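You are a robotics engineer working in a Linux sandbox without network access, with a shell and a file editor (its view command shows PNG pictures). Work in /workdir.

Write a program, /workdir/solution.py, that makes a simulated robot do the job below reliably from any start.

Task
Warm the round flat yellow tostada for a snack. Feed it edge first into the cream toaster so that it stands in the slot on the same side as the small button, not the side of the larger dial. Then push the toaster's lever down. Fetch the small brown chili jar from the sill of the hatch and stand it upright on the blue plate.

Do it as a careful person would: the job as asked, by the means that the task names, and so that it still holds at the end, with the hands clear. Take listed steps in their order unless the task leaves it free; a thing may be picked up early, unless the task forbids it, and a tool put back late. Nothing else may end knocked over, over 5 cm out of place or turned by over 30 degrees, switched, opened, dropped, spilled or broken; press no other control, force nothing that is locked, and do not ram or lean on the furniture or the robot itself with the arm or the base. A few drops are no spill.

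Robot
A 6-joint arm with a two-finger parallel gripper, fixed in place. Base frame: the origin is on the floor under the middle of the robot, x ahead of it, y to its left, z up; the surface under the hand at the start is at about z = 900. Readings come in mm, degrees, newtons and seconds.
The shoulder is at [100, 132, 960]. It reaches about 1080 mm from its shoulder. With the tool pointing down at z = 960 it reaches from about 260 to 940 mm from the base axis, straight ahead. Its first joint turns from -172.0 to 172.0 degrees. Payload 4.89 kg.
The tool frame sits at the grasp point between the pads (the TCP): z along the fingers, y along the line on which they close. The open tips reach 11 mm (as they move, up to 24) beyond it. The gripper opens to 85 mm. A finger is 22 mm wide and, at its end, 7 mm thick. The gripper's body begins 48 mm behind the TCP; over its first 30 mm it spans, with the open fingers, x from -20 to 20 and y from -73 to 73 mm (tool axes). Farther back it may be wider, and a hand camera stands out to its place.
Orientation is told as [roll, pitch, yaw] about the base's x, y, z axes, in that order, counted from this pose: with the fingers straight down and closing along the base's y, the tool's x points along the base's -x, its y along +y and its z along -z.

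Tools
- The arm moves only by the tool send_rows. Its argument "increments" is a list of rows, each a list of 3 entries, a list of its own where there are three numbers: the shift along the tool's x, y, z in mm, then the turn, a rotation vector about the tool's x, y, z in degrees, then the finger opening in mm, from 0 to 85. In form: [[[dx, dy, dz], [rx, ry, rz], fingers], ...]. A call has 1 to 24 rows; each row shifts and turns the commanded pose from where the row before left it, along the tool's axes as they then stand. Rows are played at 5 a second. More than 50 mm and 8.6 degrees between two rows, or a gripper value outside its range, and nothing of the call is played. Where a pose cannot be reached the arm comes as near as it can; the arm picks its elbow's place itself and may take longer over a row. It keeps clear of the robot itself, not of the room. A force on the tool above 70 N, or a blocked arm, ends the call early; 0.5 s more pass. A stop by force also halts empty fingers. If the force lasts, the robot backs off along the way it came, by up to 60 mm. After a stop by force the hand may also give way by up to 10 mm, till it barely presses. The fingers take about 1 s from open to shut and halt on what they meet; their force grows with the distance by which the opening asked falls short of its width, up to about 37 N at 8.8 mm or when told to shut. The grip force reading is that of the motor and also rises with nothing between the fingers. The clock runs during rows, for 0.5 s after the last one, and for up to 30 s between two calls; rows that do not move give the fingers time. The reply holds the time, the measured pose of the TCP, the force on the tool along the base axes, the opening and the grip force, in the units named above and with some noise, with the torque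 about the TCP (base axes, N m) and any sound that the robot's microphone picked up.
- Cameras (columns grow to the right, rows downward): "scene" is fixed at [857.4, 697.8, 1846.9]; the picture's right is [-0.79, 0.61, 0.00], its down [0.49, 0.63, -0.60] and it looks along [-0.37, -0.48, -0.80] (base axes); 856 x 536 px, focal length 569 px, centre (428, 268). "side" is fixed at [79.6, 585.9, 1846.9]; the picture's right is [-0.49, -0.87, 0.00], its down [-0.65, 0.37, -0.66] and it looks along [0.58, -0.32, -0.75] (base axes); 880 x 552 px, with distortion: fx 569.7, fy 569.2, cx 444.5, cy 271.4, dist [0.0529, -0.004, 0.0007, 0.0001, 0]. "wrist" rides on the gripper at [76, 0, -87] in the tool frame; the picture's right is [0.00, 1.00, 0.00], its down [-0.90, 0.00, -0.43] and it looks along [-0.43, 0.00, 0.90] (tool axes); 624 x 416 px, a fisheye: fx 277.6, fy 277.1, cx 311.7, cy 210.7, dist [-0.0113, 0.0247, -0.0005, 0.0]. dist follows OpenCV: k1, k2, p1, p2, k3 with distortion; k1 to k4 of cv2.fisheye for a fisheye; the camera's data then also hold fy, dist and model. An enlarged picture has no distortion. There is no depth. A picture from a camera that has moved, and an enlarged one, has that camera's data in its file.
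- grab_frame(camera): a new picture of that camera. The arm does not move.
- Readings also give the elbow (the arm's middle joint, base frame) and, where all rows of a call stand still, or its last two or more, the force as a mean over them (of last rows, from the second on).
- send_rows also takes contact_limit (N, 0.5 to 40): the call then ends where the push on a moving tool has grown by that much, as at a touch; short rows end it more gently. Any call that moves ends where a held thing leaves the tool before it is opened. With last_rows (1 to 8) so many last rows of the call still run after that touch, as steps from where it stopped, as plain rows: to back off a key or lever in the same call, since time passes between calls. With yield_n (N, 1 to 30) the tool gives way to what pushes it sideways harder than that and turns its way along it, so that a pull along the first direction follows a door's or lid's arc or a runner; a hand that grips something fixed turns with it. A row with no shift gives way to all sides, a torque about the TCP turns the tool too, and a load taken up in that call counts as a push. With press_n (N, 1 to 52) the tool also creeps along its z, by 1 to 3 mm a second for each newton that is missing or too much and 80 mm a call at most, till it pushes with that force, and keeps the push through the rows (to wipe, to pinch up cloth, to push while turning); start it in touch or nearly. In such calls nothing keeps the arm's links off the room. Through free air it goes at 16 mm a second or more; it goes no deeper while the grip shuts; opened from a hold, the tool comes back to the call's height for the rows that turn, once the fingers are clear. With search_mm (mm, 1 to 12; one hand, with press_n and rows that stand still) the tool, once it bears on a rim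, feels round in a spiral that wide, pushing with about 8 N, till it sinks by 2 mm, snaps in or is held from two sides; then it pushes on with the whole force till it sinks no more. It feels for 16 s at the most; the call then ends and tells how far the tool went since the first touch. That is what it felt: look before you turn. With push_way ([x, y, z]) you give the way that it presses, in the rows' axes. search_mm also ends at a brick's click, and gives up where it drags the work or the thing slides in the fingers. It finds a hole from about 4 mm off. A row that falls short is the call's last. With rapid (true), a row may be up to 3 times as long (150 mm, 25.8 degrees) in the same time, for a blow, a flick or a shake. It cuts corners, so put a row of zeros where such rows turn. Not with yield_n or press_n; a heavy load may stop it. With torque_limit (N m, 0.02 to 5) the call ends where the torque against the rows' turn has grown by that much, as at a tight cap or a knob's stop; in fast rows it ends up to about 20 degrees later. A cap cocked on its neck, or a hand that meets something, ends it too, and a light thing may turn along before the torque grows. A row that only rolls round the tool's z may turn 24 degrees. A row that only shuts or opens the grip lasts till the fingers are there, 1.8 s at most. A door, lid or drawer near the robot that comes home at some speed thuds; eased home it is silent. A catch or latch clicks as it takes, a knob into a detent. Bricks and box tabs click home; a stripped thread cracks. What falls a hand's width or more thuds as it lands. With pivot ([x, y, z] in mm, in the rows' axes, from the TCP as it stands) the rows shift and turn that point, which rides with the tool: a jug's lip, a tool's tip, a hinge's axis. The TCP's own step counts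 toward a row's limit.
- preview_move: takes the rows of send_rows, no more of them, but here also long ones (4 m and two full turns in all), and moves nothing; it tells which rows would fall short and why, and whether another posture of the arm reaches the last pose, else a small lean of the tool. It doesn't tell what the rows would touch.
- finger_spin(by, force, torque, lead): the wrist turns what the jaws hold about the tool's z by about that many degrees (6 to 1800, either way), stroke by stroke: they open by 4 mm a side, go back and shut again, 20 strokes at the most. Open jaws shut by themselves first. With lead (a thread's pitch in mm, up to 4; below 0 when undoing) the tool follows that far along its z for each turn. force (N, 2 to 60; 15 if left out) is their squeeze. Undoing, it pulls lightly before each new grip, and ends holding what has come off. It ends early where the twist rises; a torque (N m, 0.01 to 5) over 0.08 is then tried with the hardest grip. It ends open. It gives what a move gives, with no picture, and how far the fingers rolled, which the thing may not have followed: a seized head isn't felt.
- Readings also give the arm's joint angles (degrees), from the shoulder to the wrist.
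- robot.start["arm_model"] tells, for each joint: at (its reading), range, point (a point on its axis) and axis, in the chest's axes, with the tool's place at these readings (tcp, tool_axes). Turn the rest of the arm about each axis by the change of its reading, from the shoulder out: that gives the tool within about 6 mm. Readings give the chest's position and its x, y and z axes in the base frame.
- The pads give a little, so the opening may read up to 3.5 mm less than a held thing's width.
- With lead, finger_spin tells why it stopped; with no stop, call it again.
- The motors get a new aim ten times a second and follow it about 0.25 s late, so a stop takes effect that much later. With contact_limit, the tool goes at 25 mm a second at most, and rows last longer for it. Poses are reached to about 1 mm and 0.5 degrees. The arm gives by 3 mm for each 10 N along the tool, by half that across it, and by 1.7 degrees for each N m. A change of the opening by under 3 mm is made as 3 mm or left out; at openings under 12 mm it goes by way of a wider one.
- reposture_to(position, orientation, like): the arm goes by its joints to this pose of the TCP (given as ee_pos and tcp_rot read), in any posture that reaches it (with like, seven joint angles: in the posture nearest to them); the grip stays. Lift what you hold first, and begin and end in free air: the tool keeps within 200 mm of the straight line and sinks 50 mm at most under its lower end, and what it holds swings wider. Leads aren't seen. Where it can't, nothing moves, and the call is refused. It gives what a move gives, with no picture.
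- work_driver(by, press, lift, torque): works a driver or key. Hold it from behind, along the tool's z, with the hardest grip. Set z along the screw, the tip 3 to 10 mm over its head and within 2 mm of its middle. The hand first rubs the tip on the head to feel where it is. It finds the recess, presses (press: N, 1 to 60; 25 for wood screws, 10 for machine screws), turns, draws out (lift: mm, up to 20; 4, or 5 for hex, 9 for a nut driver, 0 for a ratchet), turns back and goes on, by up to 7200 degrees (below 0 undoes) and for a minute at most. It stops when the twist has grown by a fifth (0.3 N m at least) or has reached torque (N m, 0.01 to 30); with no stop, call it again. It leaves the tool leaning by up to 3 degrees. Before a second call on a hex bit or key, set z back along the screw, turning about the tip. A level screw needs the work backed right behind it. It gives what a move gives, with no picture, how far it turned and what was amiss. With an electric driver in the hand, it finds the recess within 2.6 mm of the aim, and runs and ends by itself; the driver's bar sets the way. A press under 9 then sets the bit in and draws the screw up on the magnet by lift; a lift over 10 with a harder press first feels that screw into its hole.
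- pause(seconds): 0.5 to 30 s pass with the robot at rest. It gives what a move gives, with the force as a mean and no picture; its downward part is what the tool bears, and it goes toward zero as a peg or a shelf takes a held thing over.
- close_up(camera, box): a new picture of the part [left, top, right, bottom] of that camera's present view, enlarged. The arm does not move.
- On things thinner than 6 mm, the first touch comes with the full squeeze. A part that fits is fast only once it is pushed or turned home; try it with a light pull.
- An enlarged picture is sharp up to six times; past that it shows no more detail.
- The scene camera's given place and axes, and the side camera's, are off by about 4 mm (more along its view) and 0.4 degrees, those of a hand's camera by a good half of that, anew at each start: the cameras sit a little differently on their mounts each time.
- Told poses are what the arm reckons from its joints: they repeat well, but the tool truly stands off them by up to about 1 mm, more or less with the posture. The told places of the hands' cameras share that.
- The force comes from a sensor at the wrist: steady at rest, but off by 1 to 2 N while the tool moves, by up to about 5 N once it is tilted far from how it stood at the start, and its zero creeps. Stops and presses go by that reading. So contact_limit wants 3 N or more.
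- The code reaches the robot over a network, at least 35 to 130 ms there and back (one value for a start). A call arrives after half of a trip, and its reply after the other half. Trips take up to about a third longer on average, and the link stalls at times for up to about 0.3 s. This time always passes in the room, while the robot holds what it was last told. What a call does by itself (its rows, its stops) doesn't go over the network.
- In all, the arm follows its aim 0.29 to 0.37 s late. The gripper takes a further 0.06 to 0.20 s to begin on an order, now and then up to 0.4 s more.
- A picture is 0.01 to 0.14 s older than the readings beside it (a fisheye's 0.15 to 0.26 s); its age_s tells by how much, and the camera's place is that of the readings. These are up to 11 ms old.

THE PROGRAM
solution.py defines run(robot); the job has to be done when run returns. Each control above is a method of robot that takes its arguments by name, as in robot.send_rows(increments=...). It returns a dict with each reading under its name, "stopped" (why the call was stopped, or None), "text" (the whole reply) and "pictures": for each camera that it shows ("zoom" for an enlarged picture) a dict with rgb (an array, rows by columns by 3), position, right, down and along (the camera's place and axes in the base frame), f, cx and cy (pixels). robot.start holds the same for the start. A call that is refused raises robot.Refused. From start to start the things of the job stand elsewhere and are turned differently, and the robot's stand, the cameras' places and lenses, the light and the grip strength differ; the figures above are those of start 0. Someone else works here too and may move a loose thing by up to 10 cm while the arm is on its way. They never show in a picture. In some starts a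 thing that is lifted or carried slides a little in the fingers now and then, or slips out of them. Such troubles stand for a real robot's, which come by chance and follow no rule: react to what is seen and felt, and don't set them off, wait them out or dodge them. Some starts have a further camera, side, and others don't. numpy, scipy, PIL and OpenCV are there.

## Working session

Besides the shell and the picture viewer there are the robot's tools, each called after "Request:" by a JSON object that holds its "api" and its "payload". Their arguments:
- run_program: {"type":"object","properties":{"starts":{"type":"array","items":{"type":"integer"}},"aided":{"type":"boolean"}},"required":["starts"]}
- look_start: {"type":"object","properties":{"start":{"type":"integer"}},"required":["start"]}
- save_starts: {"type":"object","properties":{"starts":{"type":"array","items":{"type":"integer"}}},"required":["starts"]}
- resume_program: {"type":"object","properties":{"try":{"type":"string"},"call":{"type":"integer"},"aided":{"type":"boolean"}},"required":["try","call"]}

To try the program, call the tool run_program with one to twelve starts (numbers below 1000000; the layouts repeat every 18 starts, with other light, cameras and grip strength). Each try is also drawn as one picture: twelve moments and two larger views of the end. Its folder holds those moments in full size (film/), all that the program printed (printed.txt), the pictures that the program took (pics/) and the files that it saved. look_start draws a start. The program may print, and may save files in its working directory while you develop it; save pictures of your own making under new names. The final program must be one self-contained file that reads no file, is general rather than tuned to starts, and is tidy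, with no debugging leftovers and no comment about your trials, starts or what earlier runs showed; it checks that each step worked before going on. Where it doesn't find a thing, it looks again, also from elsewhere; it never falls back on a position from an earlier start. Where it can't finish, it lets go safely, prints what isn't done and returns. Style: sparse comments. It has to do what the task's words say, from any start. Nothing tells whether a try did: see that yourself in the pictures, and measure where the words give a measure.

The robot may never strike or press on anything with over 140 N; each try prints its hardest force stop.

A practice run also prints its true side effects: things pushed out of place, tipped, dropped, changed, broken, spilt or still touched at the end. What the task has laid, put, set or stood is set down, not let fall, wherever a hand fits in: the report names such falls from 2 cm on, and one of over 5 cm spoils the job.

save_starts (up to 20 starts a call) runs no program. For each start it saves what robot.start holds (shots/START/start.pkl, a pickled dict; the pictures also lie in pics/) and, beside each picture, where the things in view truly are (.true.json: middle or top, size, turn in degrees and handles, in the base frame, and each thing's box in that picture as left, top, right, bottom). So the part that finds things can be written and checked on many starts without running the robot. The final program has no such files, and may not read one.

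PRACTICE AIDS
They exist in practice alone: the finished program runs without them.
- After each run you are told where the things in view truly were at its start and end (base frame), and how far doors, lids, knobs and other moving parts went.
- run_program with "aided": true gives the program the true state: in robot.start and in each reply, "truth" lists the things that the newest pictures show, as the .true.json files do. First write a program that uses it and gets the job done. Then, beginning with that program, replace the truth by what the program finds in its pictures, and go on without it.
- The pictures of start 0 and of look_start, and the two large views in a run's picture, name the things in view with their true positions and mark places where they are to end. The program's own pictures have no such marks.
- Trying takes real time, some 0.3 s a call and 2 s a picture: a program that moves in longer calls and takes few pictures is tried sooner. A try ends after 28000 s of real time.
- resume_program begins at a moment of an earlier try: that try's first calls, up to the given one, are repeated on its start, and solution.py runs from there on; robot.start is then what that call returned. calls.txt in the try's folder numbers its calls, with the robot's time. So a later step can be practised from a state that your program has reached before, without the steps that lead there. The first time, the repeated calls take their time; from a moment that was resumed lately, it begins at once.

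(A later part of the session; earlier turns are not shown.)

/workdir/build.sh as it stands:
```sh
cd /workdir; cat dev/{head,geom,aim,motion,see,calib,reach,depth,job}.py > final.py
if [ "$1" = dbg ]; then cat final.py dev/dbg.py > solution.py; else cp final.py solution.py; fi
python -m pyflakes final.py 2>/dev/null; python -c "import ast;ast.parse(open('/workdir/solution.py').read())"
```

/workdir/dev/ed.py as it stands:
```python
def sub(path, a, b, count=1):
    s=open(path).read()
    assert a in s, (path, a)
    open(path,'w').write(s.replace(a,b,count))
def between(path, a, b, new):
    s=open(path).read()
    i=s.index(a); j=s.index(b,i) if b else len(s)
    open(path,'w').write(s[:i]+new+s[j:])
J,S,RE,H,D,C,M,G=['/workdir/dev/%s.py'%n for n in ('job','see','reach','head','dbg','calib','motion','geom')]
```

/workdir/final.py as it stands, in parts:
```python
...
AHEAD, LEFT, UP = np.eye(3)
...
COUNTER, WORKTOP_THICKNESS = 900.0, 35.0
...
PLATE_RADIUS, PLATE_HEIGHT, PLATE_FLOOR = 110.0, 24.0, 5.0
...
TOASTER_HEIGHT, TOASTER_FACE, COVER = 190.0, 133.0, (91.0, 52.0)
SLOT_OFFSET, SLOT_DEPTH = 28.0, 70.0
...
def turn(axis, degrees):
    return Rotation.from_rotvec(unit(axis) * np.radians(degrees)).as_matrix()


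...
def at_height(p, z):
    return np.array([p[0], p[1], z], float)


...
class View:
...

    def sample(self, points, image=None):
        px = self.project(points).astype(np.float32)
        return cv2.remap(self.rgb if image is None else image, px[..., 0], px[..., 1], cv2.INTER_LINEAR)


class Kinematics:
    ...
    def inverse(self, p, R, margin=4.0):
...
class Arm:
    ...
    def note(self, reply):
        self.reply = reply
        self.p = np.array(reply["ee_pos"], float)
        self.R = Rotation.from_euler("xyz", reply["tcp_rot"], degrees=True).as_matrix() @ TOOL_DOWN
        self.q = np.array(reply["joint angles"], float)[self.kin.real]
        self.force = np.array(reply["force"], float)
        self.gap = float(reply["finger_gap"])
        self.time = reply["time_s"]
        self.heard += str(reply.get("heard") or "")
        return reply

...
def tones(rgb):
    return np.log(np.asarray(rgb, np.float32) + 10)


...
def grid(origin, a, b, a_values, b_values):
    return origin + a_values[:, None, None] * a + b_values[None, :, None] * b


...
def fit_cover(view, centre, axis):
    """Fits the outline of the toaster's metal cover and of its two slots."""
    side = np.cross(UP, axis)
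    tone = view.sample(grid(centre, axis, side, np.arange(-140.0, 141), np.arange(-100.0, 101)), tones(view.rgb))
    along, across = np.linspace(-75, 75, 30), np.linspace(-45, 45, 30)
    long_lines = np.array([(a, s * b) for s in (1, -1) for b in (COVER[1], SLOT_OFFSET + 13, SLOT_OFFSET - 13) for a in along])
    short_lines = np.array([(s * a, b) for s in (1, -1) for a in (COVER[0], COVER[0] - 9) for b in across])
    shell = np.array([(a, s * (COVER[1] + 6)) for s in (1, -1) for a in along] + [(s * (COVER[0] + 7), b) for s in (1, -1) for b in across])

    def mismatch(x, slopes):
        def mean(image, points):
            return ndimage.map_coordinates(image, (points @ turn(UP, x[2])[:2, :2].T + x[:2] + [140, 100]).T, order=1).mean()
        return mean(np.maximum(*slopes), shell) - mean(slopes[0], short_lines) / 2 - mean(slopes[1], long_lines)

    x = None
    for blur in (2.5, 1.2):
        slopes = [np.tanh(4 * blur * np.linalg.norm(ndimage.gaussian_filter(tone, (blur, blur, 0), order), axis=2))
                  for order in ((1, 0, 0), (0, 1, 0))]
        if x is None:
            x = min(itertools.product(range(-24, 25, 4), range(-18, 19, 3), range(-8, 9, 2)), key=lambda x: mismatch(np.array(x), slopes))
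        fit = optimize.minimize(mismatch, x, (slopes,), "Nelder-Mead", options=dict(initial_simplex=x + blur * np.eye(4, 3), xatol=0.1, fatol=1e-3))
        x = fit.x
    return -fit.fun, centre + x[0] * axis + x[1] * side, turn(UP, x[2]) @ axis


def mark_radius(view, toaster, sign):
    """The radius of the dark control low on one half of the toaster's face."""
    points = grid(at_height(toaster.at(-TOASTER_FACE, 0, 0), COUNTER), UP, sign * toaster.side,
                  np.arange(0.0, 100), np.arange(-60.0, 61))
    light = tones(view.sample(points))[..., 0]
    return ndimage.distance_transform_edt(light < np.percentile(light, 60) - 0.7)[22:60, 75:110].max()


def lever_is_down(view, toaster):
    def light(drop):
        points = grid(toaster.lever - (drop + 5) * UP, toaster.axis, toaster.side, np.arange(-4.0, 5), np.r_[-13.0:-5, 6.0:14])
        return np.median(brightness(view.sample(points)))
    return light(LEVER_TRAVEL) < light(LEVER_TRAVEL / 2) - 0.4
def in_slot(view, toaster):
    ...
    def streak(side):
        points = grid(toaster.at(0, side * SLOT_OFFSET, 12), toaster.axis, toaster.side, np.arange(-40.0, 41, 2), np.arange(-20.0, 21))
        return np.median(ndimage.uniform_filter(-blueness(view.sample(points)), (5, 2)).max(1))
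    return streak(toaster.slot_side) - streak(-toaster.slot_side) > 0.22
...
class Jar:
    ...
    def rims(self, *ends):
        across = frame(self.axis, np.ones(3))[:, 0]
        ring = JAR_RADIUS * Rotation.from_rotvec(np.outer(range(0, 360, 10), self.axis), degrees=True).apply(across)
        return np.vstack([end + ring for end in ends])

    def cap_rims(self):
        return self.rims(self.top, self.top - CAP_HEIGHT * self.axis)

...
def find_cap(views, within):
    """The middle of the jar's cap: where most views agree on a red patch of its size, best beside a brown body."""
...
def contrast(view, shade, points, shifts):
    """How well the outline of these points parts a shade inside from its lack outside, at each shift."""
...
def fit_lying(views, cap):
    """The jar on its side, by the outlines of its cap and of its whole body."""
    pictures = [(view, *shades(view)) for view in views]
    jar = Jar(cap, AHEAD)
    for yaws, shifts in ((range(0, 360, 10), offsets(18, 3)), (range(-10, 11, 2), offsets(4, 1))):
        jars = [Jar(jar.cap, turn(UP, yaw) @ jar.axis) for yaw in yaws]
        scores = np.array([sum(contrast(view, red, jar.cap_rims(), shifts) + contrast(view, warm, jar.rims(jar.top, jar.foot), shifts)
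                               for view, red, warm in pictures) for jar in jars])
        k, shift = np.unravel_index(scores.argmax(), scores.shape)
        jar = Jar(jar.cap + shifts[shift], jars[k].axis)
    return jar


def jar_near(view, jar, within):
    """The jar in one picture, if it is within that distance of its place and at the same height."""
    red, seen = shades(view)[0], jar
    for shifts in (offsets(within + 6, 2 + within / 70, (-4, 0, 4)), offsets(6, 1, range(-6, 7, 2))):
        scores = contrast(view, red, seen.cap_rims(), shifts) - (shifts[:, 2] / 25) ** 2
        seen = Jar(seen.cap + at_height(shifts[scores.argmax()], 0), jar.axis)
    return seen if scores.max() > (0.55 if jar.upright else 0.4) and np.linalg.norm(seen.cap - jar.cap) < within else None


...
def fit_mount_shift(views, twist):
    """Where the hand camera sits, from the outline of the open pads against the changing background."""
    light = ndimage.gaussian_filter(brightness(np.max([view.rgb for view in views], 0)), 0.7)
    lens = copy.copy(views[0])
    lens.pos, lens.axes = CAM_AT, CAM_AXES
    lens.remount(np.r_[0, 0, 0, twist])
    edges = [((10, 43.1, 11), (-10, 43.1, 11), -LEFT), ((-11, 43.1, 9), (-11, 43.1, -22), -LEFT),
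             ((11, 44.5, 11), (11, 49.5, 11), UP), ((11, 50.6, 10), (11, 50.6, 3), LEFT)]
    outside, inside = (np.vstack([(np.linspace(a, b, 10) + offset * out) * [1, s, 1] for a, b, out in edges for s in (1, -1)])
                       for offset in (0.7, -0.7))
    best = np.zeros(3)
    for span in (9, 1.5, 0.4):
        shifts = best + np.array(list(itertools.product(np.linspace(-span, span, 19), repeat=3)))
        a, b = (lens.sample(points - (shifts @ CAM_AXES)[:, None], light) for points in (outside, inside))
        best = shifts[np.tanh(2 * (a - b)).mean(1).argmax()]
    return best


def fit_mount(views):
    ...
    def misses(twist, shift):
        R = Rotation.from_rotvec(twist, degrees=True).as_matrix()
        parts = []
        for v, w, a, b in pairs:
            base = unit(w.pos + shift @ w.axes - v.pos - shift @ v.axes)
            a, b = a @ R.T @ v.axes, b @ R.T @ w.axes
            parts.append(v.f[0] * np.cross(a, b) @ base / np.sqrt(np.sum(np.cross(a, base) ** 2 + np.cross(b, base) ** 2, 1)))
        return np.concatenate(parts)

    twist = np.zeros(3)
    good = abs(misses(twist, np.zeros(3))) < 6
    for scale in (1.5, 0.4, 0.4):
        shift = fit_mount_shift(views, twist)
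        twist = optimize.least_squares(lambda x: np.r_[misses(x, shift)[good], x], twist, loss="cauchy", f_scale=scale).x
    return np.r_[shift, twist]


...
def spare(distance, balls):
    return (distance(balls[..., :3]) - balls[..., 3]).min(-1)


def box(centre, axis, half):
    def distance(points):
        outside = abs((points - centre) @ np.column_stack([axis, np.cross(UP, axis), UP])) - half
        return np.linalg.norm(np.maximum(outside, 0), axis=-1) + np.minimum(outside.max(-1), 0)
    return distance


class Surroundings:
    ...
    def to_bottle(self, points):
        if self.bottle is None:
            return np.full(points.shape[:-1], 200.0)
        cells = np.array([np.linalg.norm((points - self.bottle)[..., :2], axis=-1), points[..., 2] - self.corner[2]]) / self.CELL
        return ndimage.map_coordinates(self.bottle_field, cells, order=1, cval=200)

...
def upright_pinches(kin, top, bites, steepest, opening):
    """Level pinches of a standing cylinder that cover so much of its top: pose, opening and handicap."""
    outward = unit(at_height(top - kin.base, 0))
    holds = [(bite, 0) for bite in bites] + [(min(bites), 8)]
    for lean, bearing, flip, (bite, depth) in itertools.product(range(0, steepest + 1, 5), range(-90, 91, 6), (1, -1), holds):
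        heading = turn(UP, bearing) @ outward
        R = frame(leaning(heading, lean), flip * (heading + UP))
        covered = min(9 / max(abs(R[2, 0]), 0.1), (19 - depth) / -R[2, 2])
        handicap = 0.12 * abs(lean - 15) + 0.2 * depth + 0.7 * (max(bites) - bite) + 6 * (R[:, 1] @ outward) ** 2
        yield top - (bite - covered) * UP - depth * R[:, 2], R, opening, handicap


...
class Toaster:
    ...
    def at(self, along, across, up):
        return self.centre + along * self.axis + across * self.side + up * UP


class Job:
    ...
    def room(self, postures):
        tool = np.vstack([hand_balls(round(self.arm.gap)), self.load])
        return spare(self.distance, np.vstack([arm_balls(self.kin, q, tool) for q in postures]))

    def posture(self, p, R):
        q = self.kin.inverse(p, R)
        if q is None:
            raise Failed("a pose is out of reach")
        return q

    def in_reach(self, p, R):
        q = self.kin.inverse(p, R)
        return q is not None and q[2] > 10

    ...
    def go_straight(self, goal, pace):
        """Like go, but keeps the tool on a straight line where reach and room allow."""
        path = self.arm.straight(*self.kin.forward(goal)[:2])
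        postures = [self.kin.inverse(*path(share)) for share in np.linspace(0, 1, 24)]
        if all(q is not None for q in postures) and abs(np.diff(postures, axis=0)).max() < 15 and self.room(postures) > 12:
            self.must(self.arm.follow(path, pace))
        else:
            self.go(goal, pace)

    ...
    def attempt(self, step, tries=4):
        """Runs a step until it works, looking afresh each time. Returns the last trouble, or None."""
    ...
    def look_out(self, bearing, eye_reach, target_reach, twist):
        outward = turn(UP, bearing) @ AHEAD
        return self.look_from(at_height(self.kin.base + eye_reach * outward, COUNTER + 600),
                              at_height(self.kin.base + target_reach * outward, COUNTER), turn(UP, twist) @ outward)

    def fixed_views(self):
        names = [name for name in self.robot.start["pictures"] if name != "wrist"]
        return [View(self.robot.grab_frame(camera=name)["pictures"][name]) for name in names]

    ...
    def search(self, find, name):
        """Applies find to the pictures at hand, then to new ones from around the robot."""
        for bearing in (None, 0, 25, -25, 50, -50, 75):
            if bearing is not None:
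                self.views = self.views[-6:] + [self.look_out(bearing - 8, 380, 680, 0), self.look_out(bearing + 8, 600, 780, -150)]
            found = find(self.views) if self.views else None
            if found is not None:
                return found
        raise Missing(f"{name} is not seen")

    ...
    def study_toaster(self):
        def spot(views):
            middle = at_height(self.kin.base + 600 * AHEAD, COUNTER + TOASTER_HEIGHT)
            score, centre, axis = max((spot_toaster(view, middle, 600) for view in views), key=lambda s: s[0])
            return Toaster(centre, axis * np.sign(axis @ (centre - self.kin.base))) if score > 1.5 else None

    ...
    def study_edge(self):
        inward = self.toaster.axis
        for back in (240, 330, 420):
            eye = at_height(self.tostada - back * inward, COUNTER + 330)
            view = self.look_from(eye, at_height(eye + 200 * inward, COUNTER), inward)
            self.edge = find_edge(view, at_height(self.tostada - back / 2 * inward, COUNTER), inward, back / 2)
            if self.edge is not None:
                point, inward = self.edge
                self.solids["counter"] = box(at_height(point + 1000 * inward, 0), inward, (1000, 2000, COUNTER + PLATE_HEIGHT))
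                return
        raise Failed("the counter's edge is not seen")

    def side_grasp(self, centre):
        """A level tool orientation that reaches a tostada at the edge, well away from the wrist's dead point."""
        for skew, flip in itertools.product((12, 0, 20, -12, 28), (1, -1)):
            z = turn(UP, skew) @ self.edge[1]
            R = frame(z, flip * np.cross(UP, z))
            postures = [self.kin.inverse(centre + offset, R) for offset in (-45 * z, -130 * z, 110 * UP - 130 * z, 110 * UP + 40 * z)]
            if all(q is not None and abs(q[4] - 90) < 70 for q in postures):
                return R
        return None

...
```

```bash
cd /workdir && sed -n 331,660p dev/job.py
```

```text
        short = ((centre - point) @ inward + 7 + 11 * abs(R[:, 0] @ inward)) / (z @ inward)
        pinch = centre - (short + fingertip(0)) * z
        self.line(arm.p + 60 * UP - 60 * inward)
        arm.opening = 26.0
        self.go(self.posture(centre - 130 * z + 110 * UP, R))
        self.line(pinch - 55 * z, R)
        arm.settle(pinch - 55 * z, R)
        self.must(arm.line(pinch, R, pace=5, contact_limit=5))
        arm.settle(pinch, R)
        self.grip((2.5, 9), rod((0, 0, 45), (0, 0, 55), TOSTADA_RADIUS))
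        self.line(pinch + 18 * UP, R, pace=8)
        self.line(pinch + 110 * UP + 85 * z, R, pace=25)
        self.in_hand = np.array([0, 0, short + fingertip(0)])

    def feed_tostada(self):
        arm, toaster, held = self.arm, self.toaster, self.in_hand
        # Set down leaning a little toward one wall, it stays steep instead of toppling across the wide slot.
        slot, lean = toaster.at(-2, toaster.slot_side * SLOT_OFFSET + 10, 0), turn(toaster.axis, -6)
        over = slot + (TOSTADA_RADIUS + 30) * UP
        ways = [lean @ frame(leaning(toaster.axis, 22), flip * toaster.axis) for flip in (1, -1)]
        ways = [(q, R) for R in ways if (q := self.kin.inverse(over - 290 * toaster.axis - R @ held, R)) is not None]
        if not ways:
            raise Failed("the slot is out of reach")
        q, R = min(ways, key=lambda way: abs(way[0] - arm.q).max())
        self.go(q, pace=35)
        self.line(over - R @ held, R, pace=35)
        arm.settle(over - R @ held, R)
        slid = slid_across(self.look(), arm.p + R @ held, R)
        if abs(slid) > 4:
            held = held + [slid, 0, 0]
            self.line(over - R @ held, R, pace=10)
        seated = slot + (TOSTADA_RADIUS - SLOT_DEPTH + 1) * UP - R @ held
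        self.touch_down(arm.p[2] - seated[2], R, limit=4)
        if not self.holds() or arm.p[2] > seated[2] + 35:
            self.line(over - R @ held, R, pace=15)
            self.toaster = None
            raise Failed("the tostada does not go into the slot")
        self.release(20)
        self.line(arm.p - 75 * R[:, 2], R, pace=15)

    def load_toaster(self):
        if self.toaster is None:
            self.study_toaster()
        if not self.holds():
            if self.in_hand is not None and in_slot(self.look_at_slots(self.toaster), self.toaster):
                return
            self.search_tostada()
            self.search_plate()
            if self.edge is None:
                self.study_edge()
            self.slide_to_edge()
            self.pick_tostada()
        self.feed_tostada()
        self.arm.opening = 85.0
        if not in_slot(self.look_at_slots(self.toaster), self.toaster):
            raise Failed("the tostada is not seen in its slot")

    # The jar

    def look_down_on(self, point, out=0, across=0):
        outward = unit(at_height(point - self.kin.base, 0))
        reach = np.clip((point - self.kin.base) @ outward - 130, 420, 730) + out
        eye = at_height(self.kin.base + reach * outward + across * np.cross(UP, outward), point[2] + 380)
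        self.arm.opening = JAR_OPENING
        return self.look_from(eye, eye + 0.2 * outward - UP, turn(UP, -32) @ -outward)

    def survey(self):
        """Finds the jar and maps what stands around it."""
        lowest = COUNTER + (10 if "sill" in self.solids else 120)

        def plausible(point):
            return lowest < point[2] < COUNTER + 450 and np.linalg.norm((point - self.kin.base)[:2]) < 1100

        near = self.jar.cap if self.jar else self.search(lambda views: find_cap(views + self.fixed_views(), plausible), "the jar")
        self.jar = self.around = None
        views = [self.look_down_on(near, *offset) for offset in ((-70, -50), (0, -80), (0, 0), (0, 80), (-70, 50))]
        cap = find_cap(views, lambda point: np.linalg.norm(point - near) < 200)
        if cap is None:
            raise Failed("the jar is not seen from above")
        self.jar = self.pose_jar(views, cap)
        self.around = Surroundings(point_cloud(views, hand_mask(views[0], JAR_OPENING)), self.jar)
        self.solids["sill" if self.jar.on_sill else "things on the counter"] = self.around.distance
        if self.jar.on_sill and self.sill_level is None:
            self.sill_level = self.around.level

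    def pose_jar(self, views, cap):
        """The jar is upright unless its cap is too low over a known surface for that."""
        on_plate = self.plate is not None and np.linalg.norm((cap - self.plate)[:2]) < PLATE_RADIUS - 20
        for level in (self.sill_level, COUNTER + PLATE_FLOOR * on_plate):
            if level is not None and 0 < cap[2] - level < 54:
                return fit_lying(views, at_height(cap, level + JAR_RADIUS))
        return Jar(cap)

    def locate_jar(self):
        """One look from above will do while the jar is still standing within the map."""
        seen = self.around and self.jar.upright and jar_near(self.look_down_on(self.jar.cap), self.jar, 140)
        if seen:
            self.jar = seen
        else:
            self.survey()

    def shifted(self):
        return sum((shift for _, shift in self.set_aside), np.zeros(3))

    def make_room(self):
        """Plans the jar's grasp; a bottle that stands in its way is set aside first."""
        jar, around = self.jar, self.around
        poses = upright_pinches(self.kin, jar.top, (34, 42), 70, JAR_OPENING) if jar.upright else lying_pinches(jar)
        pinches = Pinches(self.kin, poses, 2 * JAR_RADIUS, around.level + (16 if jar.upright else 3))
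        rest = spare(around.to_rest, pinches.balls)

        def best_after(shift):
            return pinches.best(np.minimum(rest, spare(around.to_bottle, pinches.balls - [*shift, 0])))

        grasp, room = best_after(np.zeros(3))
        while room < 8 and around.bottle is not None and len(self.set_aside) < 4:
            options = []
            for shift in around.bottle_shifts(jar):
                gained = best_after(shift)[1]
                far = np.linalg.norm(self.shifted() + shift) > SMALL_SHIFT
                if gained > room + 4:
                    options.append((min(gained, 14) + gained / 50 - 5 * far - np.linalg.norm(shift) / 50, shift))
            if not self.move_bottle([shift for _, shift in sorted(options, key=lambda option: -option[0])]):
                break
            grasp, room = best_after(np.zeros(3))
        if room < -6:
            self.around = None
            raise Failed("there is no room for the hand at the jar")
        self.jar_grasp = grasp

    def move_bottle(self, shifts):
        """Moves the bottle by the first of these shifts that the arm can make. False if there is none."""
        around, top = self.around, self.around.bottle
        pinches = Pinches(self.kin, upright_pinches(self.kin, top, (22,), 35, BOTTLE_OPENING), 30, top[2] - 38)
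        here = spare(around.to_rest, pinches.balls)
        poses = [self.kin.forward(q)[:2] for q in pinches.postures]
        for shift in shifts:
            room = np.minimum(here, spare(around.to_rest, pinches.balls + [*shift, 0]))
            for k in np.argsort(pinches.handicaps - np.minimum(room, 22)):
                p, R = poses[k]
                if room[k] > 5 and all(self.in_reach(p + 6 * UP + way, R) for way in (0, shift)):
                    self.carry_low(pinches.postures[k], shift)
                    self.set_aside.append((self.posture(p + shift, R), shift))
                    around.bottle = top + shift
                    return True
        return False

    def carry_low(self, q, shift):
        """Takes the bottle at posture q and shifts it, just clear of the sill all the way."""
        arm = self.arm
        p, R, _ = self.kin.forward(q)
        arm.opening = BOTTLE_OPENING
        self.go(self.above(q, 110))
        self.must(arm.swing(self.above(q, 38), pace=25))
        self.must(arm.swing(q, pace=5, contact_limit=5))
        self.grip((15, 45), rod((0, 0, 0), (0, 0, 1), 5))
        try:
            self.line(p + 5 * UP, R, pace=5)
            self.line(p + shift + 5 * UP, R, pace=10)
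            if not (self.touch_down(14, R) and self.holds()):
                raise Failed("the bottle is not felt on the sill")
        except Failed:
            arm.line(arm.p - 10 * UP, R, pace=3, contact_limit=3)
            raise
        finally:
            self.release(BOTTLE_OPENING)
        self.must(arm.swing(self.above(arm.q, 110), pace=25))

    def prepare_jar(self):
        self.locate_jar()
        self.make_room()

    def reach_over_jar(self):
        """Brings the open fingers just over the jar, following it if it is no longer where it was."""
        arm = self.arm
        for _ in range(3):
            if self.jar_grasp is None:
                self.prepare_jar()
            (q, arm.opening), self.jar_grasp = self.jar_grasp, None
            self.go(self.above(q, 160))
            self.must(arm.swing(self.above(q, 50), pace=30))
            seen = jar_near(self.look(), self.jar, 14)
            if seen:
                p, R, _ = self.kin.forward(q)
                shift = (seen.cap - self.jar.cap) / 2
                self.jar = Jar(self.jar.cap + shift, seen.axis)
                return self.posture(p + shift, R) if self.in_reach(p + shift, R) else q
            self.must(arm.swing(self.above(q, 160), pace=35))
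        self.around = None
        raise Failed("the jar is not between the fingers")

    def close_on_jar(self, q):
        arm, jar = self.arm, self.jar
        if not arm.swing(q, pace=5, contact_limit=5):
            if arm.p[2] > self.kin.forward(q)[0][2] + 6:
                self.around = None
                raise Failed("the hand meets something beside the jar")
            self.must(arm.swing(self.above(arm.q, 5), pace=5))
        p, R = arm.p, arm.R
        if not jar.upright:
            # The closing pads turn a lying jar parallel to themselves.
            axis = unit(np.cross(R[:, 1], UP))
            axis *= np.sign(axis @ jar.axis)
            jar = Jar(jar.middle + (JAR_HEIGHT - CAP_HEIGHT) / 2 * axis, axis)
        self.grip((40, 50), rod(R.T @ (jar.cap - p), R.T @ (jar.foot + 5 * jar.axis - p), JAR_RADIUS + 3))
        self.in_hand = jar, p, R

    def pick_jar(self):
        """Lifts the jar; one that then hangs by the fingertips is set back and taken again."""
        arm = self.arm
        q, opening = self.reach_over_jar(), arm.opening
        for _ in range(3):
            self.close_on_jar(q)
            self.must(arm.swing(self.lifted(arm.q, 65), pace=9))
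            jar, p, R = self.in_hand
            turned = arm.R @ R.T
            if not jar.upright or slid_down(self.look(), Jar(arm.p + turned @ (jar.cap - p), turned @ UP)) < 17:
                return
            arm.swing(q, pace=5, contact_limit=3)
            self.release(opening)
        raise Failed("the jar keeps sliding in the fingers")

    def carry_off(self):
        """Keeps the jar low over the sill until the counter is near, rather than crossing the open floor."""
        arm, around = self.arm, self.around
        spot = at_height(around.spot_between(arm.p, self.plate), arm.p[2])
        goals = [self.posture(spot, R) for yaw in (0, -30, 30, -60, 60) if self.in_reach(spot, R := turn(UP, yaw) @ arm.R)]
        self.jar = self.around = None
        for rise, goal in itertools.product(range(0, 151, 25), goals if self.in_hand[0].on_sill else ()):
            start, end = self.lifted(arm.q, rise), self.lifted(goal, rise)
            room = np.array([self.room([q]) for q in np.linspace(start, end, 24)])
            if abs(end - start).max() < 100 and np.all(room > np.minimum(room[0] - 1 + np.arange(24), 13)):
                return self.must((rise == 0 or arm.swing(start, pace=25)) and arm.swing(end, pace=30))
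        self.must(arm.swing(self.above(arm.q, 120), pace=30))

    def over_plate(self):
        """Plans the set-down: upright, or lying for a new grasp if the hand cannot stand it up."""
        jar, p, held = self.in_hand
        stood = Rotation.align_vectors([UP], [jar.axis])[0].as_matrix() @ held
        for R, underside in ((stood, held.T @ (jar.foot - p)), (held, held.T @ (jar.rests_on - p))):
            options = []
            for yaw in range(0, 360, 10):
                turned = turn(UP, yaw) @ R
                down = at_height(self.plate, COUNTER + PLATE_FLOOR) - turned @ underside
                postures = [self.kin.inverse(down + offset, turned) for offset in (0, 40 * UP, 60 * UP - 170 * turned[:, 2])]
                if all(q is not None and abs(q[4] - 90) < 55 and q[2] < 140 for q in postures):
                    balls = arm_balls(self.kin, postures[0], hand_balls(JAR_OPENING))
                    beyond = balls[np.linalg.norm((balls[:, :3] - self.plate)[:, :2], axis=1) > 60]
                    if spare(self.distance, beyond) > 0:
                        options.append((abs(postures[2] - self.arm.q).max() - 5 * min(spare(self.distance, beyond), 20),
                                        postures[2], turned))
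            if options:
                return *min(options, key=lambda option: option[0])[1:], underside
        raise Failed("the plate is out of reach")

    def plate_seen(self):
        plate = find_disc(self.look(), self.plate, 150, PLATE_RADIUS, blueness, least=0.25)
        moved = plate is None or np.linalg.norm(plate - self.plate) > 15
        self.plate = plate
        return plate is not None and not moved

    def place_jar(self):
        arm = self.arm
        for _ in range(4):
            if self.plate is None:
                self.search_plate()
            q, R, underside = self.over_plate()
            self.go_straight(q, pace=35)
            if self.plate_seen():
                self.line(at_height(self.plate, COUNTER + PLATE_FLOOR + 45) - R @ underside, R, pace=30)
                if self.plate_seen():
                    break
                self.line(arm.p + 100 * UP, R, pace=30)
            self.views = []
        else:
            raise Failed("the plate is not under the jar")
        if not self.touch_down(58, R):
            raise Failed("the plate is not felt")
        self.release(JAR_OPENING)
        self.jar, self.around = Jar(at_height(self.plate, COUNTER + PLATE_FLOOR + JAR_HEIGHT - CAP_HEIGHT / 2)), None
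        self.line(arm.p + 60 * UP - 170 * R[:, 2], R, pace=28)

    def serve_jar(self):
        if self.plate is None:
            self.search_plate()
        if not self.holds():
            if self.jar_grasp is None:
                self.locate_jar()
                if self.jar.upright and np.linalg.norm(self.jar.foot - self.plate) < 45:
                    return
                self.make_room()
            self.pick_jar()
            self.carry_off()
        self.place_jar()
        if not jar_near(self.look(), self.jar, 30):
            raise Failed("the jar is not seen standing on the plate")

    def tidy_up(self):
        while np.linalg.norm(self.shifted()) > SMALL_SHIFT:
            q, shift = self.set_aside[-1]
            self.carry_low(q, -shift)
            self.set_aside.pop()


def run(robot):
    job = Job(robot)
    job.attempt(job.look_round)
    troubles = {"the tostada is not in the toaster": job.attempt(job.load_toaster)}
    # The slow part of fetching the jar comes first, so that the job ends while the toaster still runs.
    job.attempt(job.prepare_jar, tries=2)
    troubles["the lever is not down"] = "the toaster is not loaded" if any(troubles.values()) else job.attempt(job.push_lever)
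    troubles["the jar is not on the plate"] = job.attempt(job.serve_jar, tries=7)
    troubles["the bottle is not back in its place"] = job.attempt(job.tidy_up, tries=2)
    job.let_toaster_finish()
    for what, why in troubles.items():
        if why:
            print(f"Not done: {what} ({why}).")
```

```bash
cd /workdir && cp -r dev dev_bak5 && bash build.sh dbg; awk 'length>120{print FILENAME":"FNR": "length}' dev/{head,geom,aim,motion,see,calib,reach,depth,job}.py | wc -l; awk 'length>120{print FILENAME":"FNR": "length}' dev/{head,geom,aim,motion,see,calib,reach,depth,job}.py; cat dev/dbg.py; cat dev/ed.py; python --version; which black yapf autopep8 ruff vulture 2>/dev/null; python -c "import pyflakes; print(pyflakes.__version__)"
```

```text
22
dev/see.py:99: 127
dev/see.py:101: 140
dev/see.py:105: 125
dev/see.py:113: 138
dev/see.py:114: 148
dev/see.py:129: 127
dev/see.py:137: 135
dev/see.py:277: 134
dev/see.py:290: 122
dev/calib.py:11: 126
dev/calib.py:41: 126
dev/calib.py:48: 121
dev/reach.py:113: 129
dev/reach.py:140: 126
dev/job.py:69: 123
dev/job.py:177: 132
dev/job.py:264: 127
dev/job.py:273: 134
dev/job.py:404: 130
dev/job.py:557: 123
dev/job.py:575: 125
dev/job.py:641: 126


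import pickle, time
U = np.array([1, 1, 0]) / 2 ** .5
V = np.array([-1, 1, 0]) / 2 ** .5
TR = {}; LOG = []; PICS = []; STACK = []
def uv(d): return "(%.1f %.1f %.1f)" % (d @ U, d @ V, d[2])
def tc(n): return np.array(TR[n]["centre"]) if n in TR else np.full(3, np.nan)
_note = Arm.note
def note(self, reply):
    for t in reply.get("truth") or []: TR[t["name"]] = t
    r = _note(self, reply)
    LOG.append("  %s t=%.1f p=%s F=%s gap=%.1f/%.0f %s | %s %s %s" % (STACK[-1:], reply["time_s"], self.p, self.force, self.gap, reply["gripper_force"], str(reply.get("heard") or "") + (reply["stopped"] or "")[:60],
        *["%s/%s" % (tc(n), TR.get(n, {}).get("tilt")) for n in ("dry tostada", "chili jar", "vinegar bottle")]))
    if "pop" in str(reply.get("heard")): print("POP@%.0f" % reply["time_s"], end="; ")
    global HELD
    n = min(("dry tostada", "chili jar", "vinegar bottle"), key=lambda n: np.nan_to_num(np.linalg.norm(tc(n) - self.p), nan=1e9))
    if self.opening == 0 and self.gap > 2.5 and np.linalg.norm(tc(n) - self.p) < 90:
        o = self.R.T @ (tc(n) - self.p)
        if HELD is None: HELD = [o, reply["time_s"], self.p]
        elif np.linalg.norm(o - HELD[0]) > 5:
            print("[%s slid %s +%.0fs dz%.0f]" % (n[-5:], (o - HELD[0]).round(), reply["time_s"] - HELD[1], self.p[2] - HELD[2][2]), end=" "); HELD[0] = o
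    else: HELD = None
    return r
HELD = None
Arm.note = note
_look = Job.look
def look(self):
    time.sleep(0.3)
    r = self.robot.grab_frame(camera="wrist")
    for t in r.get("truth") or []: TR[t["name"]] = t
    PICS.append((list(STACK), r["pictures"]["wrist"], self.mount, self.arm.p, self.arm.R, dict(TR)))
    return View(r["pictures"]["wrist"]).remount(self.mount)
Job.look = look
def lev(): return np.array(TR["toaster lever"]["handles"][0]) if "toaster lever" in TR else np.full(3, np.nan)
SAY = {
 "look_round": lambda j, r: str(j.mount.round(1)),
 "study_toaster": lambda j, r: "%s %.1f side %d" % (uv(j.toaster.lever - lev()), np.degrees(np.arctan2(*j.toaster.axis[1::-1])), j.toaster.slot_side),
 "study_edge": lambda j, r: "%.1f %.1f" % ((j.edge[0] - lev()) @ U, np.degrees(np.arctan2(*j.edge[1][1::-1]))),
 "slide_to_edge": lambda j, r: "%s u=%.0f" % (uv(j.tostada - tc("dry tostada")), (tc("dry tostada") - lev()) @ U),
 "pick_tostada": lambda j, r: "%s" % ((j.arm.R.T @ (tc("dry tostada") - j.arm.p) - j.in_hand).round()),
 "feed_tostada": lambda j, r: uv(tc("dry tostada") - lev()),
 "survey": lambda j, r: uv(j.jar.middle - tc("chili jar")) + ("" if j.jar.upright else " lying %s" % j.jar.axis.round(2)),
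 "move_bottle": lambda j, r: str(j.shifted().round()),
 "make_room": lambda j, r: "room %.0f" % (spare(j.around.distance, arm_balls(j.kin, j.jar_grasp[0], hand_balls(j.jar_grasp[1])))),
 "push_lever": lambda j, r: "", "pick_jar": lambda j, r: "%.1f h%.0f l%.0f" % (j.arm.gap, j.in_hand[0].top[2] - j.in_hand[1][2], np.degrees(np.arccos(-j.in_hand[2][2, 2]))),
 "place_jar": lambda j, r: uv(tc("chili jar") - tc("lunch plate")), "tidy_up": lambda j, r: "", "carry_off": lambda j, r: uv(tc("chili jar") - lev()),
}
def wrap(name):
    f = getattr(Job, name)
    def g(self, *a, **k):
        STACK.append(name)
        try:
            r = f(self, *a, **k)
            s = "%s@%.0f %s" % (name, self.arm.reply["time_s"], SAY[name](self, r) if TR or name in ("look_round", "make_room") else "")
            LOG.append(s)
            if VERBOSE or name in ("move_bottle", "make_room", "push_lever", "place_jar", "pick_jar", "carry_off"): print(s, end="; ")
            return r
        except Exception as e:
            s = "!%s@%.0f %s" % (name, self.arm.reply["time_s"], str(e).replace("stopped in row", "row")[:42] if isinstance(e, Failed) else "EXC " + repr(e)); LOG.append(s); (not getattr(e, "told", 0)) and print(s[:70], end="; "); e.told = 1; raise
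        finally:
            STACK.pop()
    setattr(Job, name, g)
for n in SAY: wrap(n)
_sd = slid_down
def slid_down(view, jar):
    s = _sd(view, jar); print("sd %d/%.0f" % (s, jar.middle[2] - tc("chili jar")[2]), end=" "); return s
_run = run
VERBOSE = False
def run(robot):
    try: _run(robot)
    finally:
        open("log.txt", "w").write("\n".join(LOG)); pickle.dump((robot.start, PICS), open("pics.pkl", "wb"))
def sub(path, a, b, count=1):
    s=open(path).read()
    assert a in s, (path, a)
    open(path,'w').write(s.replace(a,b,count))
def between(path, a, b, new):
    s=open(path).read()
    i=s.index(a); j=s.index(b,i) if b else len(s)
    open(path,'w').write(s[:i]+new+s[j:])
J,S,RE,H,D,C,M,G=['/workdir/dev/%s.py'%n for n in ('job','see','reach','head','dbg','calib','motion','geom')]
Python 3.13.15Traceback (most recent call last):
  File "<string>", line 1, in <module>
    import pyflakes; print(pyflakes.__version__)
    ^^^^^^^^^^^^^^^
ModuleNotFoundError: No module named 'pyflakes'
```

```bash
cd /workdir && python - <<'E'
import ast,re,collections
src=open('final.py').read()
t=ast.parse(src)
names=collections.Counter(re.findall(r'[A-Za-z_][A-Za-z_0-9]*',src))
# definitions that occur only once
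for n in ast.walk(t):
    if isinstance(n,(ast.FunctionDef,ast.ClassDef)) and names[n.name]<2: print('unused def',n.name)
loads=collections.Counter(); stores=collections.Counter()
for n in ast.walk(t):
    if isinstance(n,ast.Attribute): (stores if isinstance(n.ctx,ast.Store) else loads)[n.attr]+=1
print('attrs stored never loaded',[a for a in stores if not loads[a]])
nl=collections.Counter(n.id for n in ast.walk(t) if isinstance(n,ast.Name) and isinstance(n.ctx,ast.Load))
for n in t.body:
    if isinstance(n,ast.Assign):
        for x in ast.walk(n.targets[0]):
            if isinstance(x,ast.Name) and not nl[x.id]: print('unused const',x.id)
    if isinstance(n,(ast.Import,ast.ImportFrom)):
        for a in n.names:
            if not nl[(a.asname or a.name)]: print('unused import',a.name)
# unused locals / args
for f in ast.walk(t):
    if isinstance(f,ast.FunctionDef):
        l={n.id for n in ast.walk(f) if isinstance(n,ast.Name) and isinstance(n.ctx,ast.Load)}
        s={n.id for n in ast.walk(f) if isinstance(n,ast.Name) and isinstance(n.ctx,ast.Store)}|{a.arg for a in f.args.args}
        u=s-l-{'_','self'}
        if u: print(f.name,u)
E
ls /workdir; ls /workdir/runs 2>/dev/null | tail -5
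```

```text
unused def on_level
attrs stored never loaded ['force']
depth_maps {'total_line'}
build.sh
dev
dev_bak2
dev_bak3
dev_bak4
dev_bak5
final.py
m.png
pics
runs
shots
solution.py
start0
032_start107
032_start108
032_start109
032_start110
032_start99
```

```bash
cd /workdir && cat > /tmp/e1.py <<'E'
exec(open('/workdir/dev/ed.py').read())
between(G,"    def on_level","    def sample","")
sub(M,'''        self.force = np.array(reply["force"], float)\n''',"")
sub(D,"self.p, self.force, self.gap",'self.p, reply["force"], self.gap')
between(S,"    tone = view.sample(grid(centre, axis, side, np.arange(-140.0, 141)","def mark_radius",'''    points = grid(centre, axis, side, np.arange(-140.0, 141), np.arange(-100.0, 101))
    tone = view.sample(points, tones(view.rgb))
    along, across = np.linspace(-75, 75, 30), np.linspace(-45, 45, 30)
    long_lines = np.array([(a, s * b) for s in (1, -1) for b in (COVER[1], SLOT_OFFSET + 13, SLOT_OFFSET - 13)
                           for a in along])
    short_lines = np.array([(s * a, b) for s in (1, -1) for a in (COVER[0], COVER[0] - 9) for b in across])
    shell = np.array([(a, s * (COVER[1] + 6)) for s in (1, -1) for a in along]
                     + [(s * (COVER[0] + 7), b) for s in (1, -1) for b in across])

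    def mismatch(x, slopes):
        def mean(image, lines):
            placed = lines @ turn(UP, x[2])[:2, :2].T + x[:2] + [140, 100]
            return ndimage.map_coordinates(image, placed.T, order=1).mean()
        return mean(np.maximum(*slopes), shell) - mean(slopes[0], short_lines) / 2 - mean(slopes[1], long_lines)

    x = None
    for blur in (2.5, 1.2):
        slopes = [np.tanh(4 * blur * np.linalg.norm(ndimage.gaussian_filter(tone, (blur, blur, 0), order), axis=2))
                  for order in ((1, 0, 0), (0, 1, 0))]
        if x is None:
            guesses = itertools.product(range(-24, 25, 4), range(-18, 19, 3), range(-8, 9, 2))
            x = min(guesses, key=lambda guess: mismatch(np.array(guess), slopes))
        options = dict(initial_simplex=x + blur * np.eye(4, 3), xatol=0.1, fatol=1e-3)
        fit = optimize.minimize(mismatch, x, (slopes,), "Nelder-Mead", options=options)
        x = fit.x
    return -fit.fun, centre + x[0] * axis + x[1] * side, turn(UP, x[2]) @ axis


''')
sub(S,"        points = grid(toaster.lever - (drop + 5) * UP, toaster.axis, toaster.side, np.arange(-4.0, 5), np.r_[-13.0:-5, 6.0:14])",
"""        points = grid(toaster.lever - (drop + 5) * UP, toaster.axis, toaster.side,
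                      np.arange(-4.0, 5), np.r_[-13.0:-5, 6.0:14])""")
sub(S,"        points = grid(toaster.at(0, side * SLOT_OFFSET, 12), toaster.axis, toaster.side, np.arange(-40.0, 41, 2), np.arange(-20.0, 21))",
"""        points = grid(toaster.at(0, side * SLOT_OFFSET, 12), toaster.axis, toaster.side,
                      np.arange(-40.0, 41, 2), np.arange(-20.0, 21))""")
between(S,"        scores = np.array([sum(contrast(view, red, jar.cap_rims(), shifts) + contrast","        k, shift = np.unravel",
'''        scores = np.array([sum(contrast(view, red, guess.cap_rims(), shifts)
                               + contrast(view, warm, guess.rims(guess.top, guess.foot), shifts)
                               for view, red, warm in pictures) for guess in jars])
''')
sub(S,"    return seen if scores.max() > (0.55 if jar.upright else 0.4) and np.linalg.norm(seen.cap - jar.cap) < within else None",
"""    distinct = scores.max() > (0.55 if jar.upright else 0.4)
    return seen if distinct and np.linalg.norm(seen.cap - jar.cap) < within else None""")
sub(C,"    outside, inside = (np.vstack([(np.linspace(a, b, 10) + offset * out) * [1, s, 1] for a, b, out in edges for s in (1, -1)])\n                       for offset in (0.7, -0.7))",
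"    outside, inside = (np.vstack([(np.linspace(a, b, 10) + offset * out) * [1, s, 1]\n                                  for a, b, out in edges for s in (1, -1)]) for offset in (0.7, -0.7))")
sub(C,"            parts.append(v.f[0] * np.cross(a, b) @ base / np.sqrt(np.sum(np.cross(a, base) ** 2 + np.cross(b, base) ** 2, 1)))",
"""            weight = np.sqrt(np.sum(np.cross(a, base) ** 2 + np.cross(b, base) ** 2, 1))
            parts.append(v.f[0] * np.cross(a, b) @ base / weight)""")
sub(C,'''        twist = optimize.least_squares(lambda x: np.r_[misses(x, shift)[good], x], twist, loss="cauchy", f_scale=scale).x''',
'''        twist = optimize.least_squares(lambda x: np.r_[misses(x, shift)[good], x], twist,
                                       loss="cauchy", f_scale=scale).x''')
sub(RE,"        cells = np.array([np.linalg.norm((points - self.bottle)[..., :2], axis=-1), points[..., 2] - self.corner[2]]) / self.CELL",
"""        radii = np.linalg.norm((points - self.bottle)[..., :2], axis=-1)
        cells = np.array([radii, points[..., 2] - self.corner[2]]) / self.CELL""")
sub(RE,"    for lean, bearing, flip, (bite, depth) in itertools.product(range(0, steepest + 1, 5), range(-90, 91, 6), (1, -1), holds):",
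"""    for lean, bearing, flip, (bite, depth) in itertools.product(
            range(0, steepest + 1, 5), range(-90, 91, 6), (1, -1), holds):""")
sub(J,"        if all(q is not None for q in postures) and abs(np.diff(postures, axis=0)).max() < 15 and self.room(postures) > 12:",
"""        smooth = all(q is not None for q in postures) and abs(np.diff(postures, axis=0)).max() < 15
        if smooth and self.room(postures) > 12:""")
sub(J,"                self.views = self.views[-6:] + [self.look_out(bearing - 8, 380, 680, 0), self.look_out(bearing + 8, 600, 780, -150)]",
"""                self.views = self.views[-6:] + [self.look_out(bearing - 8, 380, 680, 0),
                                                self.look_out(bearing + 8, 600, 780, -150)]""")
sub(J,'''                self.solids["counter"] = box(at_height(point + 1000 * inward, 0), inward, (1000, 2000, COUNTER + PLATE_HEIGHT))''',
'''                self.solids["counter"] = box(at_height(point + 1000 * inward, 0), inward,
                                             (1000, 2000, COUNTER + PLATE_HEIGHT))''')
sub(J,"            postures = [self.kin.inverse(centre + offset, R) for offset in (-45 * z, -130 * z, 110 * UP - 130 * z, 110 * UP + 40 * z)]",
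"""            postures = [self.kin.inverse(centre + offset, R)
                        for offset in (-45 * z, -130 * z, 110 * UP - 130 * z, 110 * UP + 40 * z)]""")
sub(J,'''        near = self.jar.cap if self.jar else self.search(lambda views: find_cap(views + self.fixed_views(), plausible), "the jar")''',
'''        def spot(views):
            return find_cap(views + self.fixed_views(), plausible)

        near = self.jar.cap if self.jar else self.search(spot, "the jar")''')
sub(J,"        goals = [self.posture(spot, R) for yaw in (0, -30, 30, -60, 60) if self.in_reach(spot, R := turn(UP, yaw) @ arm.R)]",
"""        turns = [turn(UP, yaw) @ arm.R for yaw in (0, -30, 30, -60, 60)]
        goals = [self.posture(spot, R) for R in turns if self.in_reach(spot, R)]""")
sub(J,"                postures = [self.kin.inverse(down + offset, turned) for offset in (0, 40 * UP, 60 * UP - 170 * turned[:, 2])]",
"""                postures = [self.kin.inverse(down + offset, turned)
                            for offset in (0, 40 * UP, 60 * UP - 170 * turned[:, 2])]""")
between(J,"                    if spare(self.distance, beyond) > 0:","            if options:",
'''                    room = spare(self.distance, beyond)
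                    if room > 0:
                        options.append((abs(postures[2] - self.arm.q).max() - 5 * min(room, 20), postures[2], turned))
''')
sub(J,'''    troubles["the lever is not down"] = "the toaster is not loaded" if any(troubles.values()) else job.attempt(job.push_lever)''',
'''    loaded = not any(troubles.values())
    troubles["the lever is not down"] = job.attempt(job.push_lever) if loaded else "the toaster is not loaded"''')
E
python /tmp/e1.py
cat > dev/lint.py <<'E'
import ast,re,collections,builtins
src=open('/workdir/final.py').read()
t=ast.parse(src)
names=collections.Counter(re.findall(r'[A-Za-z_][A-Za-z_0-9]*',src))
for n in ast.walk(t):
    if isinstance(n,(ast.FunctionDef,ast.ClassDef)) and names[n.name]<2 and n.name!='run': print('unused def',n.name)
loads=collections.Counter(); stores=collections.Counter()
for n in ast.walk(t):
    if isinstance(n,ast.Attribute): (stores if isinstance(n.ctx,ast.Store) else loads)[n.attr]+=1
for a in stores:
    if not loads[a]: print('attr never loaded',a)
nl=collections.Counter(n.id for n in ast.walk(t) if isinstance(n,ast.Name) and isinstance(n.ctx,ast.Load))
glob=set(dir(builtins))
for n in t.body:
    if isinstance(n,ast.Assign):
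        for x in ast.walk(n.targets[0]):
            if isinstance(x,ast.Name):
                glob.add(x.id)
                if not nl[x.id]: print('unused const',x.id)
    if isinstance(n,(ast.Import,ast.ImportFrom)):
        for a in n.names:
            glob.add(a.asname or a.name)
            if not nl[(a.asname or a.name)]: print('unused import',a.name)
    if isinstance(n,(ast.FunctionDef,ast.ClassDef)): glob.add(n.name)
tops=[n for n in t.body if isinstance(n,ast.FunctionDef)]+[m for n in t.body if isinstance(n,ast.ClassDef) for m in n.body if isinstance(m,ast.FunctionDef)]
for f in tops:
    l={n.id for n in ast.walk(f) if isinstance(n,ast.Name) and isinstance(n.ctx,ast.Load)}
    s={n.id for n in ast.walk(f) if isinstance(n,ast.Name) and isinstance(n.ctx,ast.Store)}|{a.arg for a in ast.walk(f) if isinstance(a,ast.arg)}|{n.name for n in ast.walk(f) if isinstance(n,(ast.FunctionDef,ast.ExceptHandler)) and n is not f and n.name}
    if s-l-{'_','self','total_line'}: print(f.name,'unused',s-l-{'_','self'})
    if l-s-glob: print(f.name,'UNDEFINED',l-s-glob)
for i,l in enumerate(src.splitlines(),1):
    if len(l)>120: print('long',i,len(l))
E
sed -i 's/python -m pyflakes final.py 2>\/dev\/null;/python dev\/lint.py;/' build.sh; bash build.sh dbg; grep -n "#" final.py
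```

```text
682:        # The surface is taken to run on behind the things that stand on it.
686:        # The surface is mapped a little low: fingertips may come close to it.
891:    # Moving
1007:    # Looking
1063:    # The toaster
1120:    # The tostada
1215:        # Set down leaning a little toward one wall, it stays steep instead of toppling across the wide slot.
1256:    # The jar
1402:            # The closing pads turn a lying jar parallel to themselves.
1512:    # The slow part of fetching the jar comes first, so that the job ends while the toaster still runs.
```

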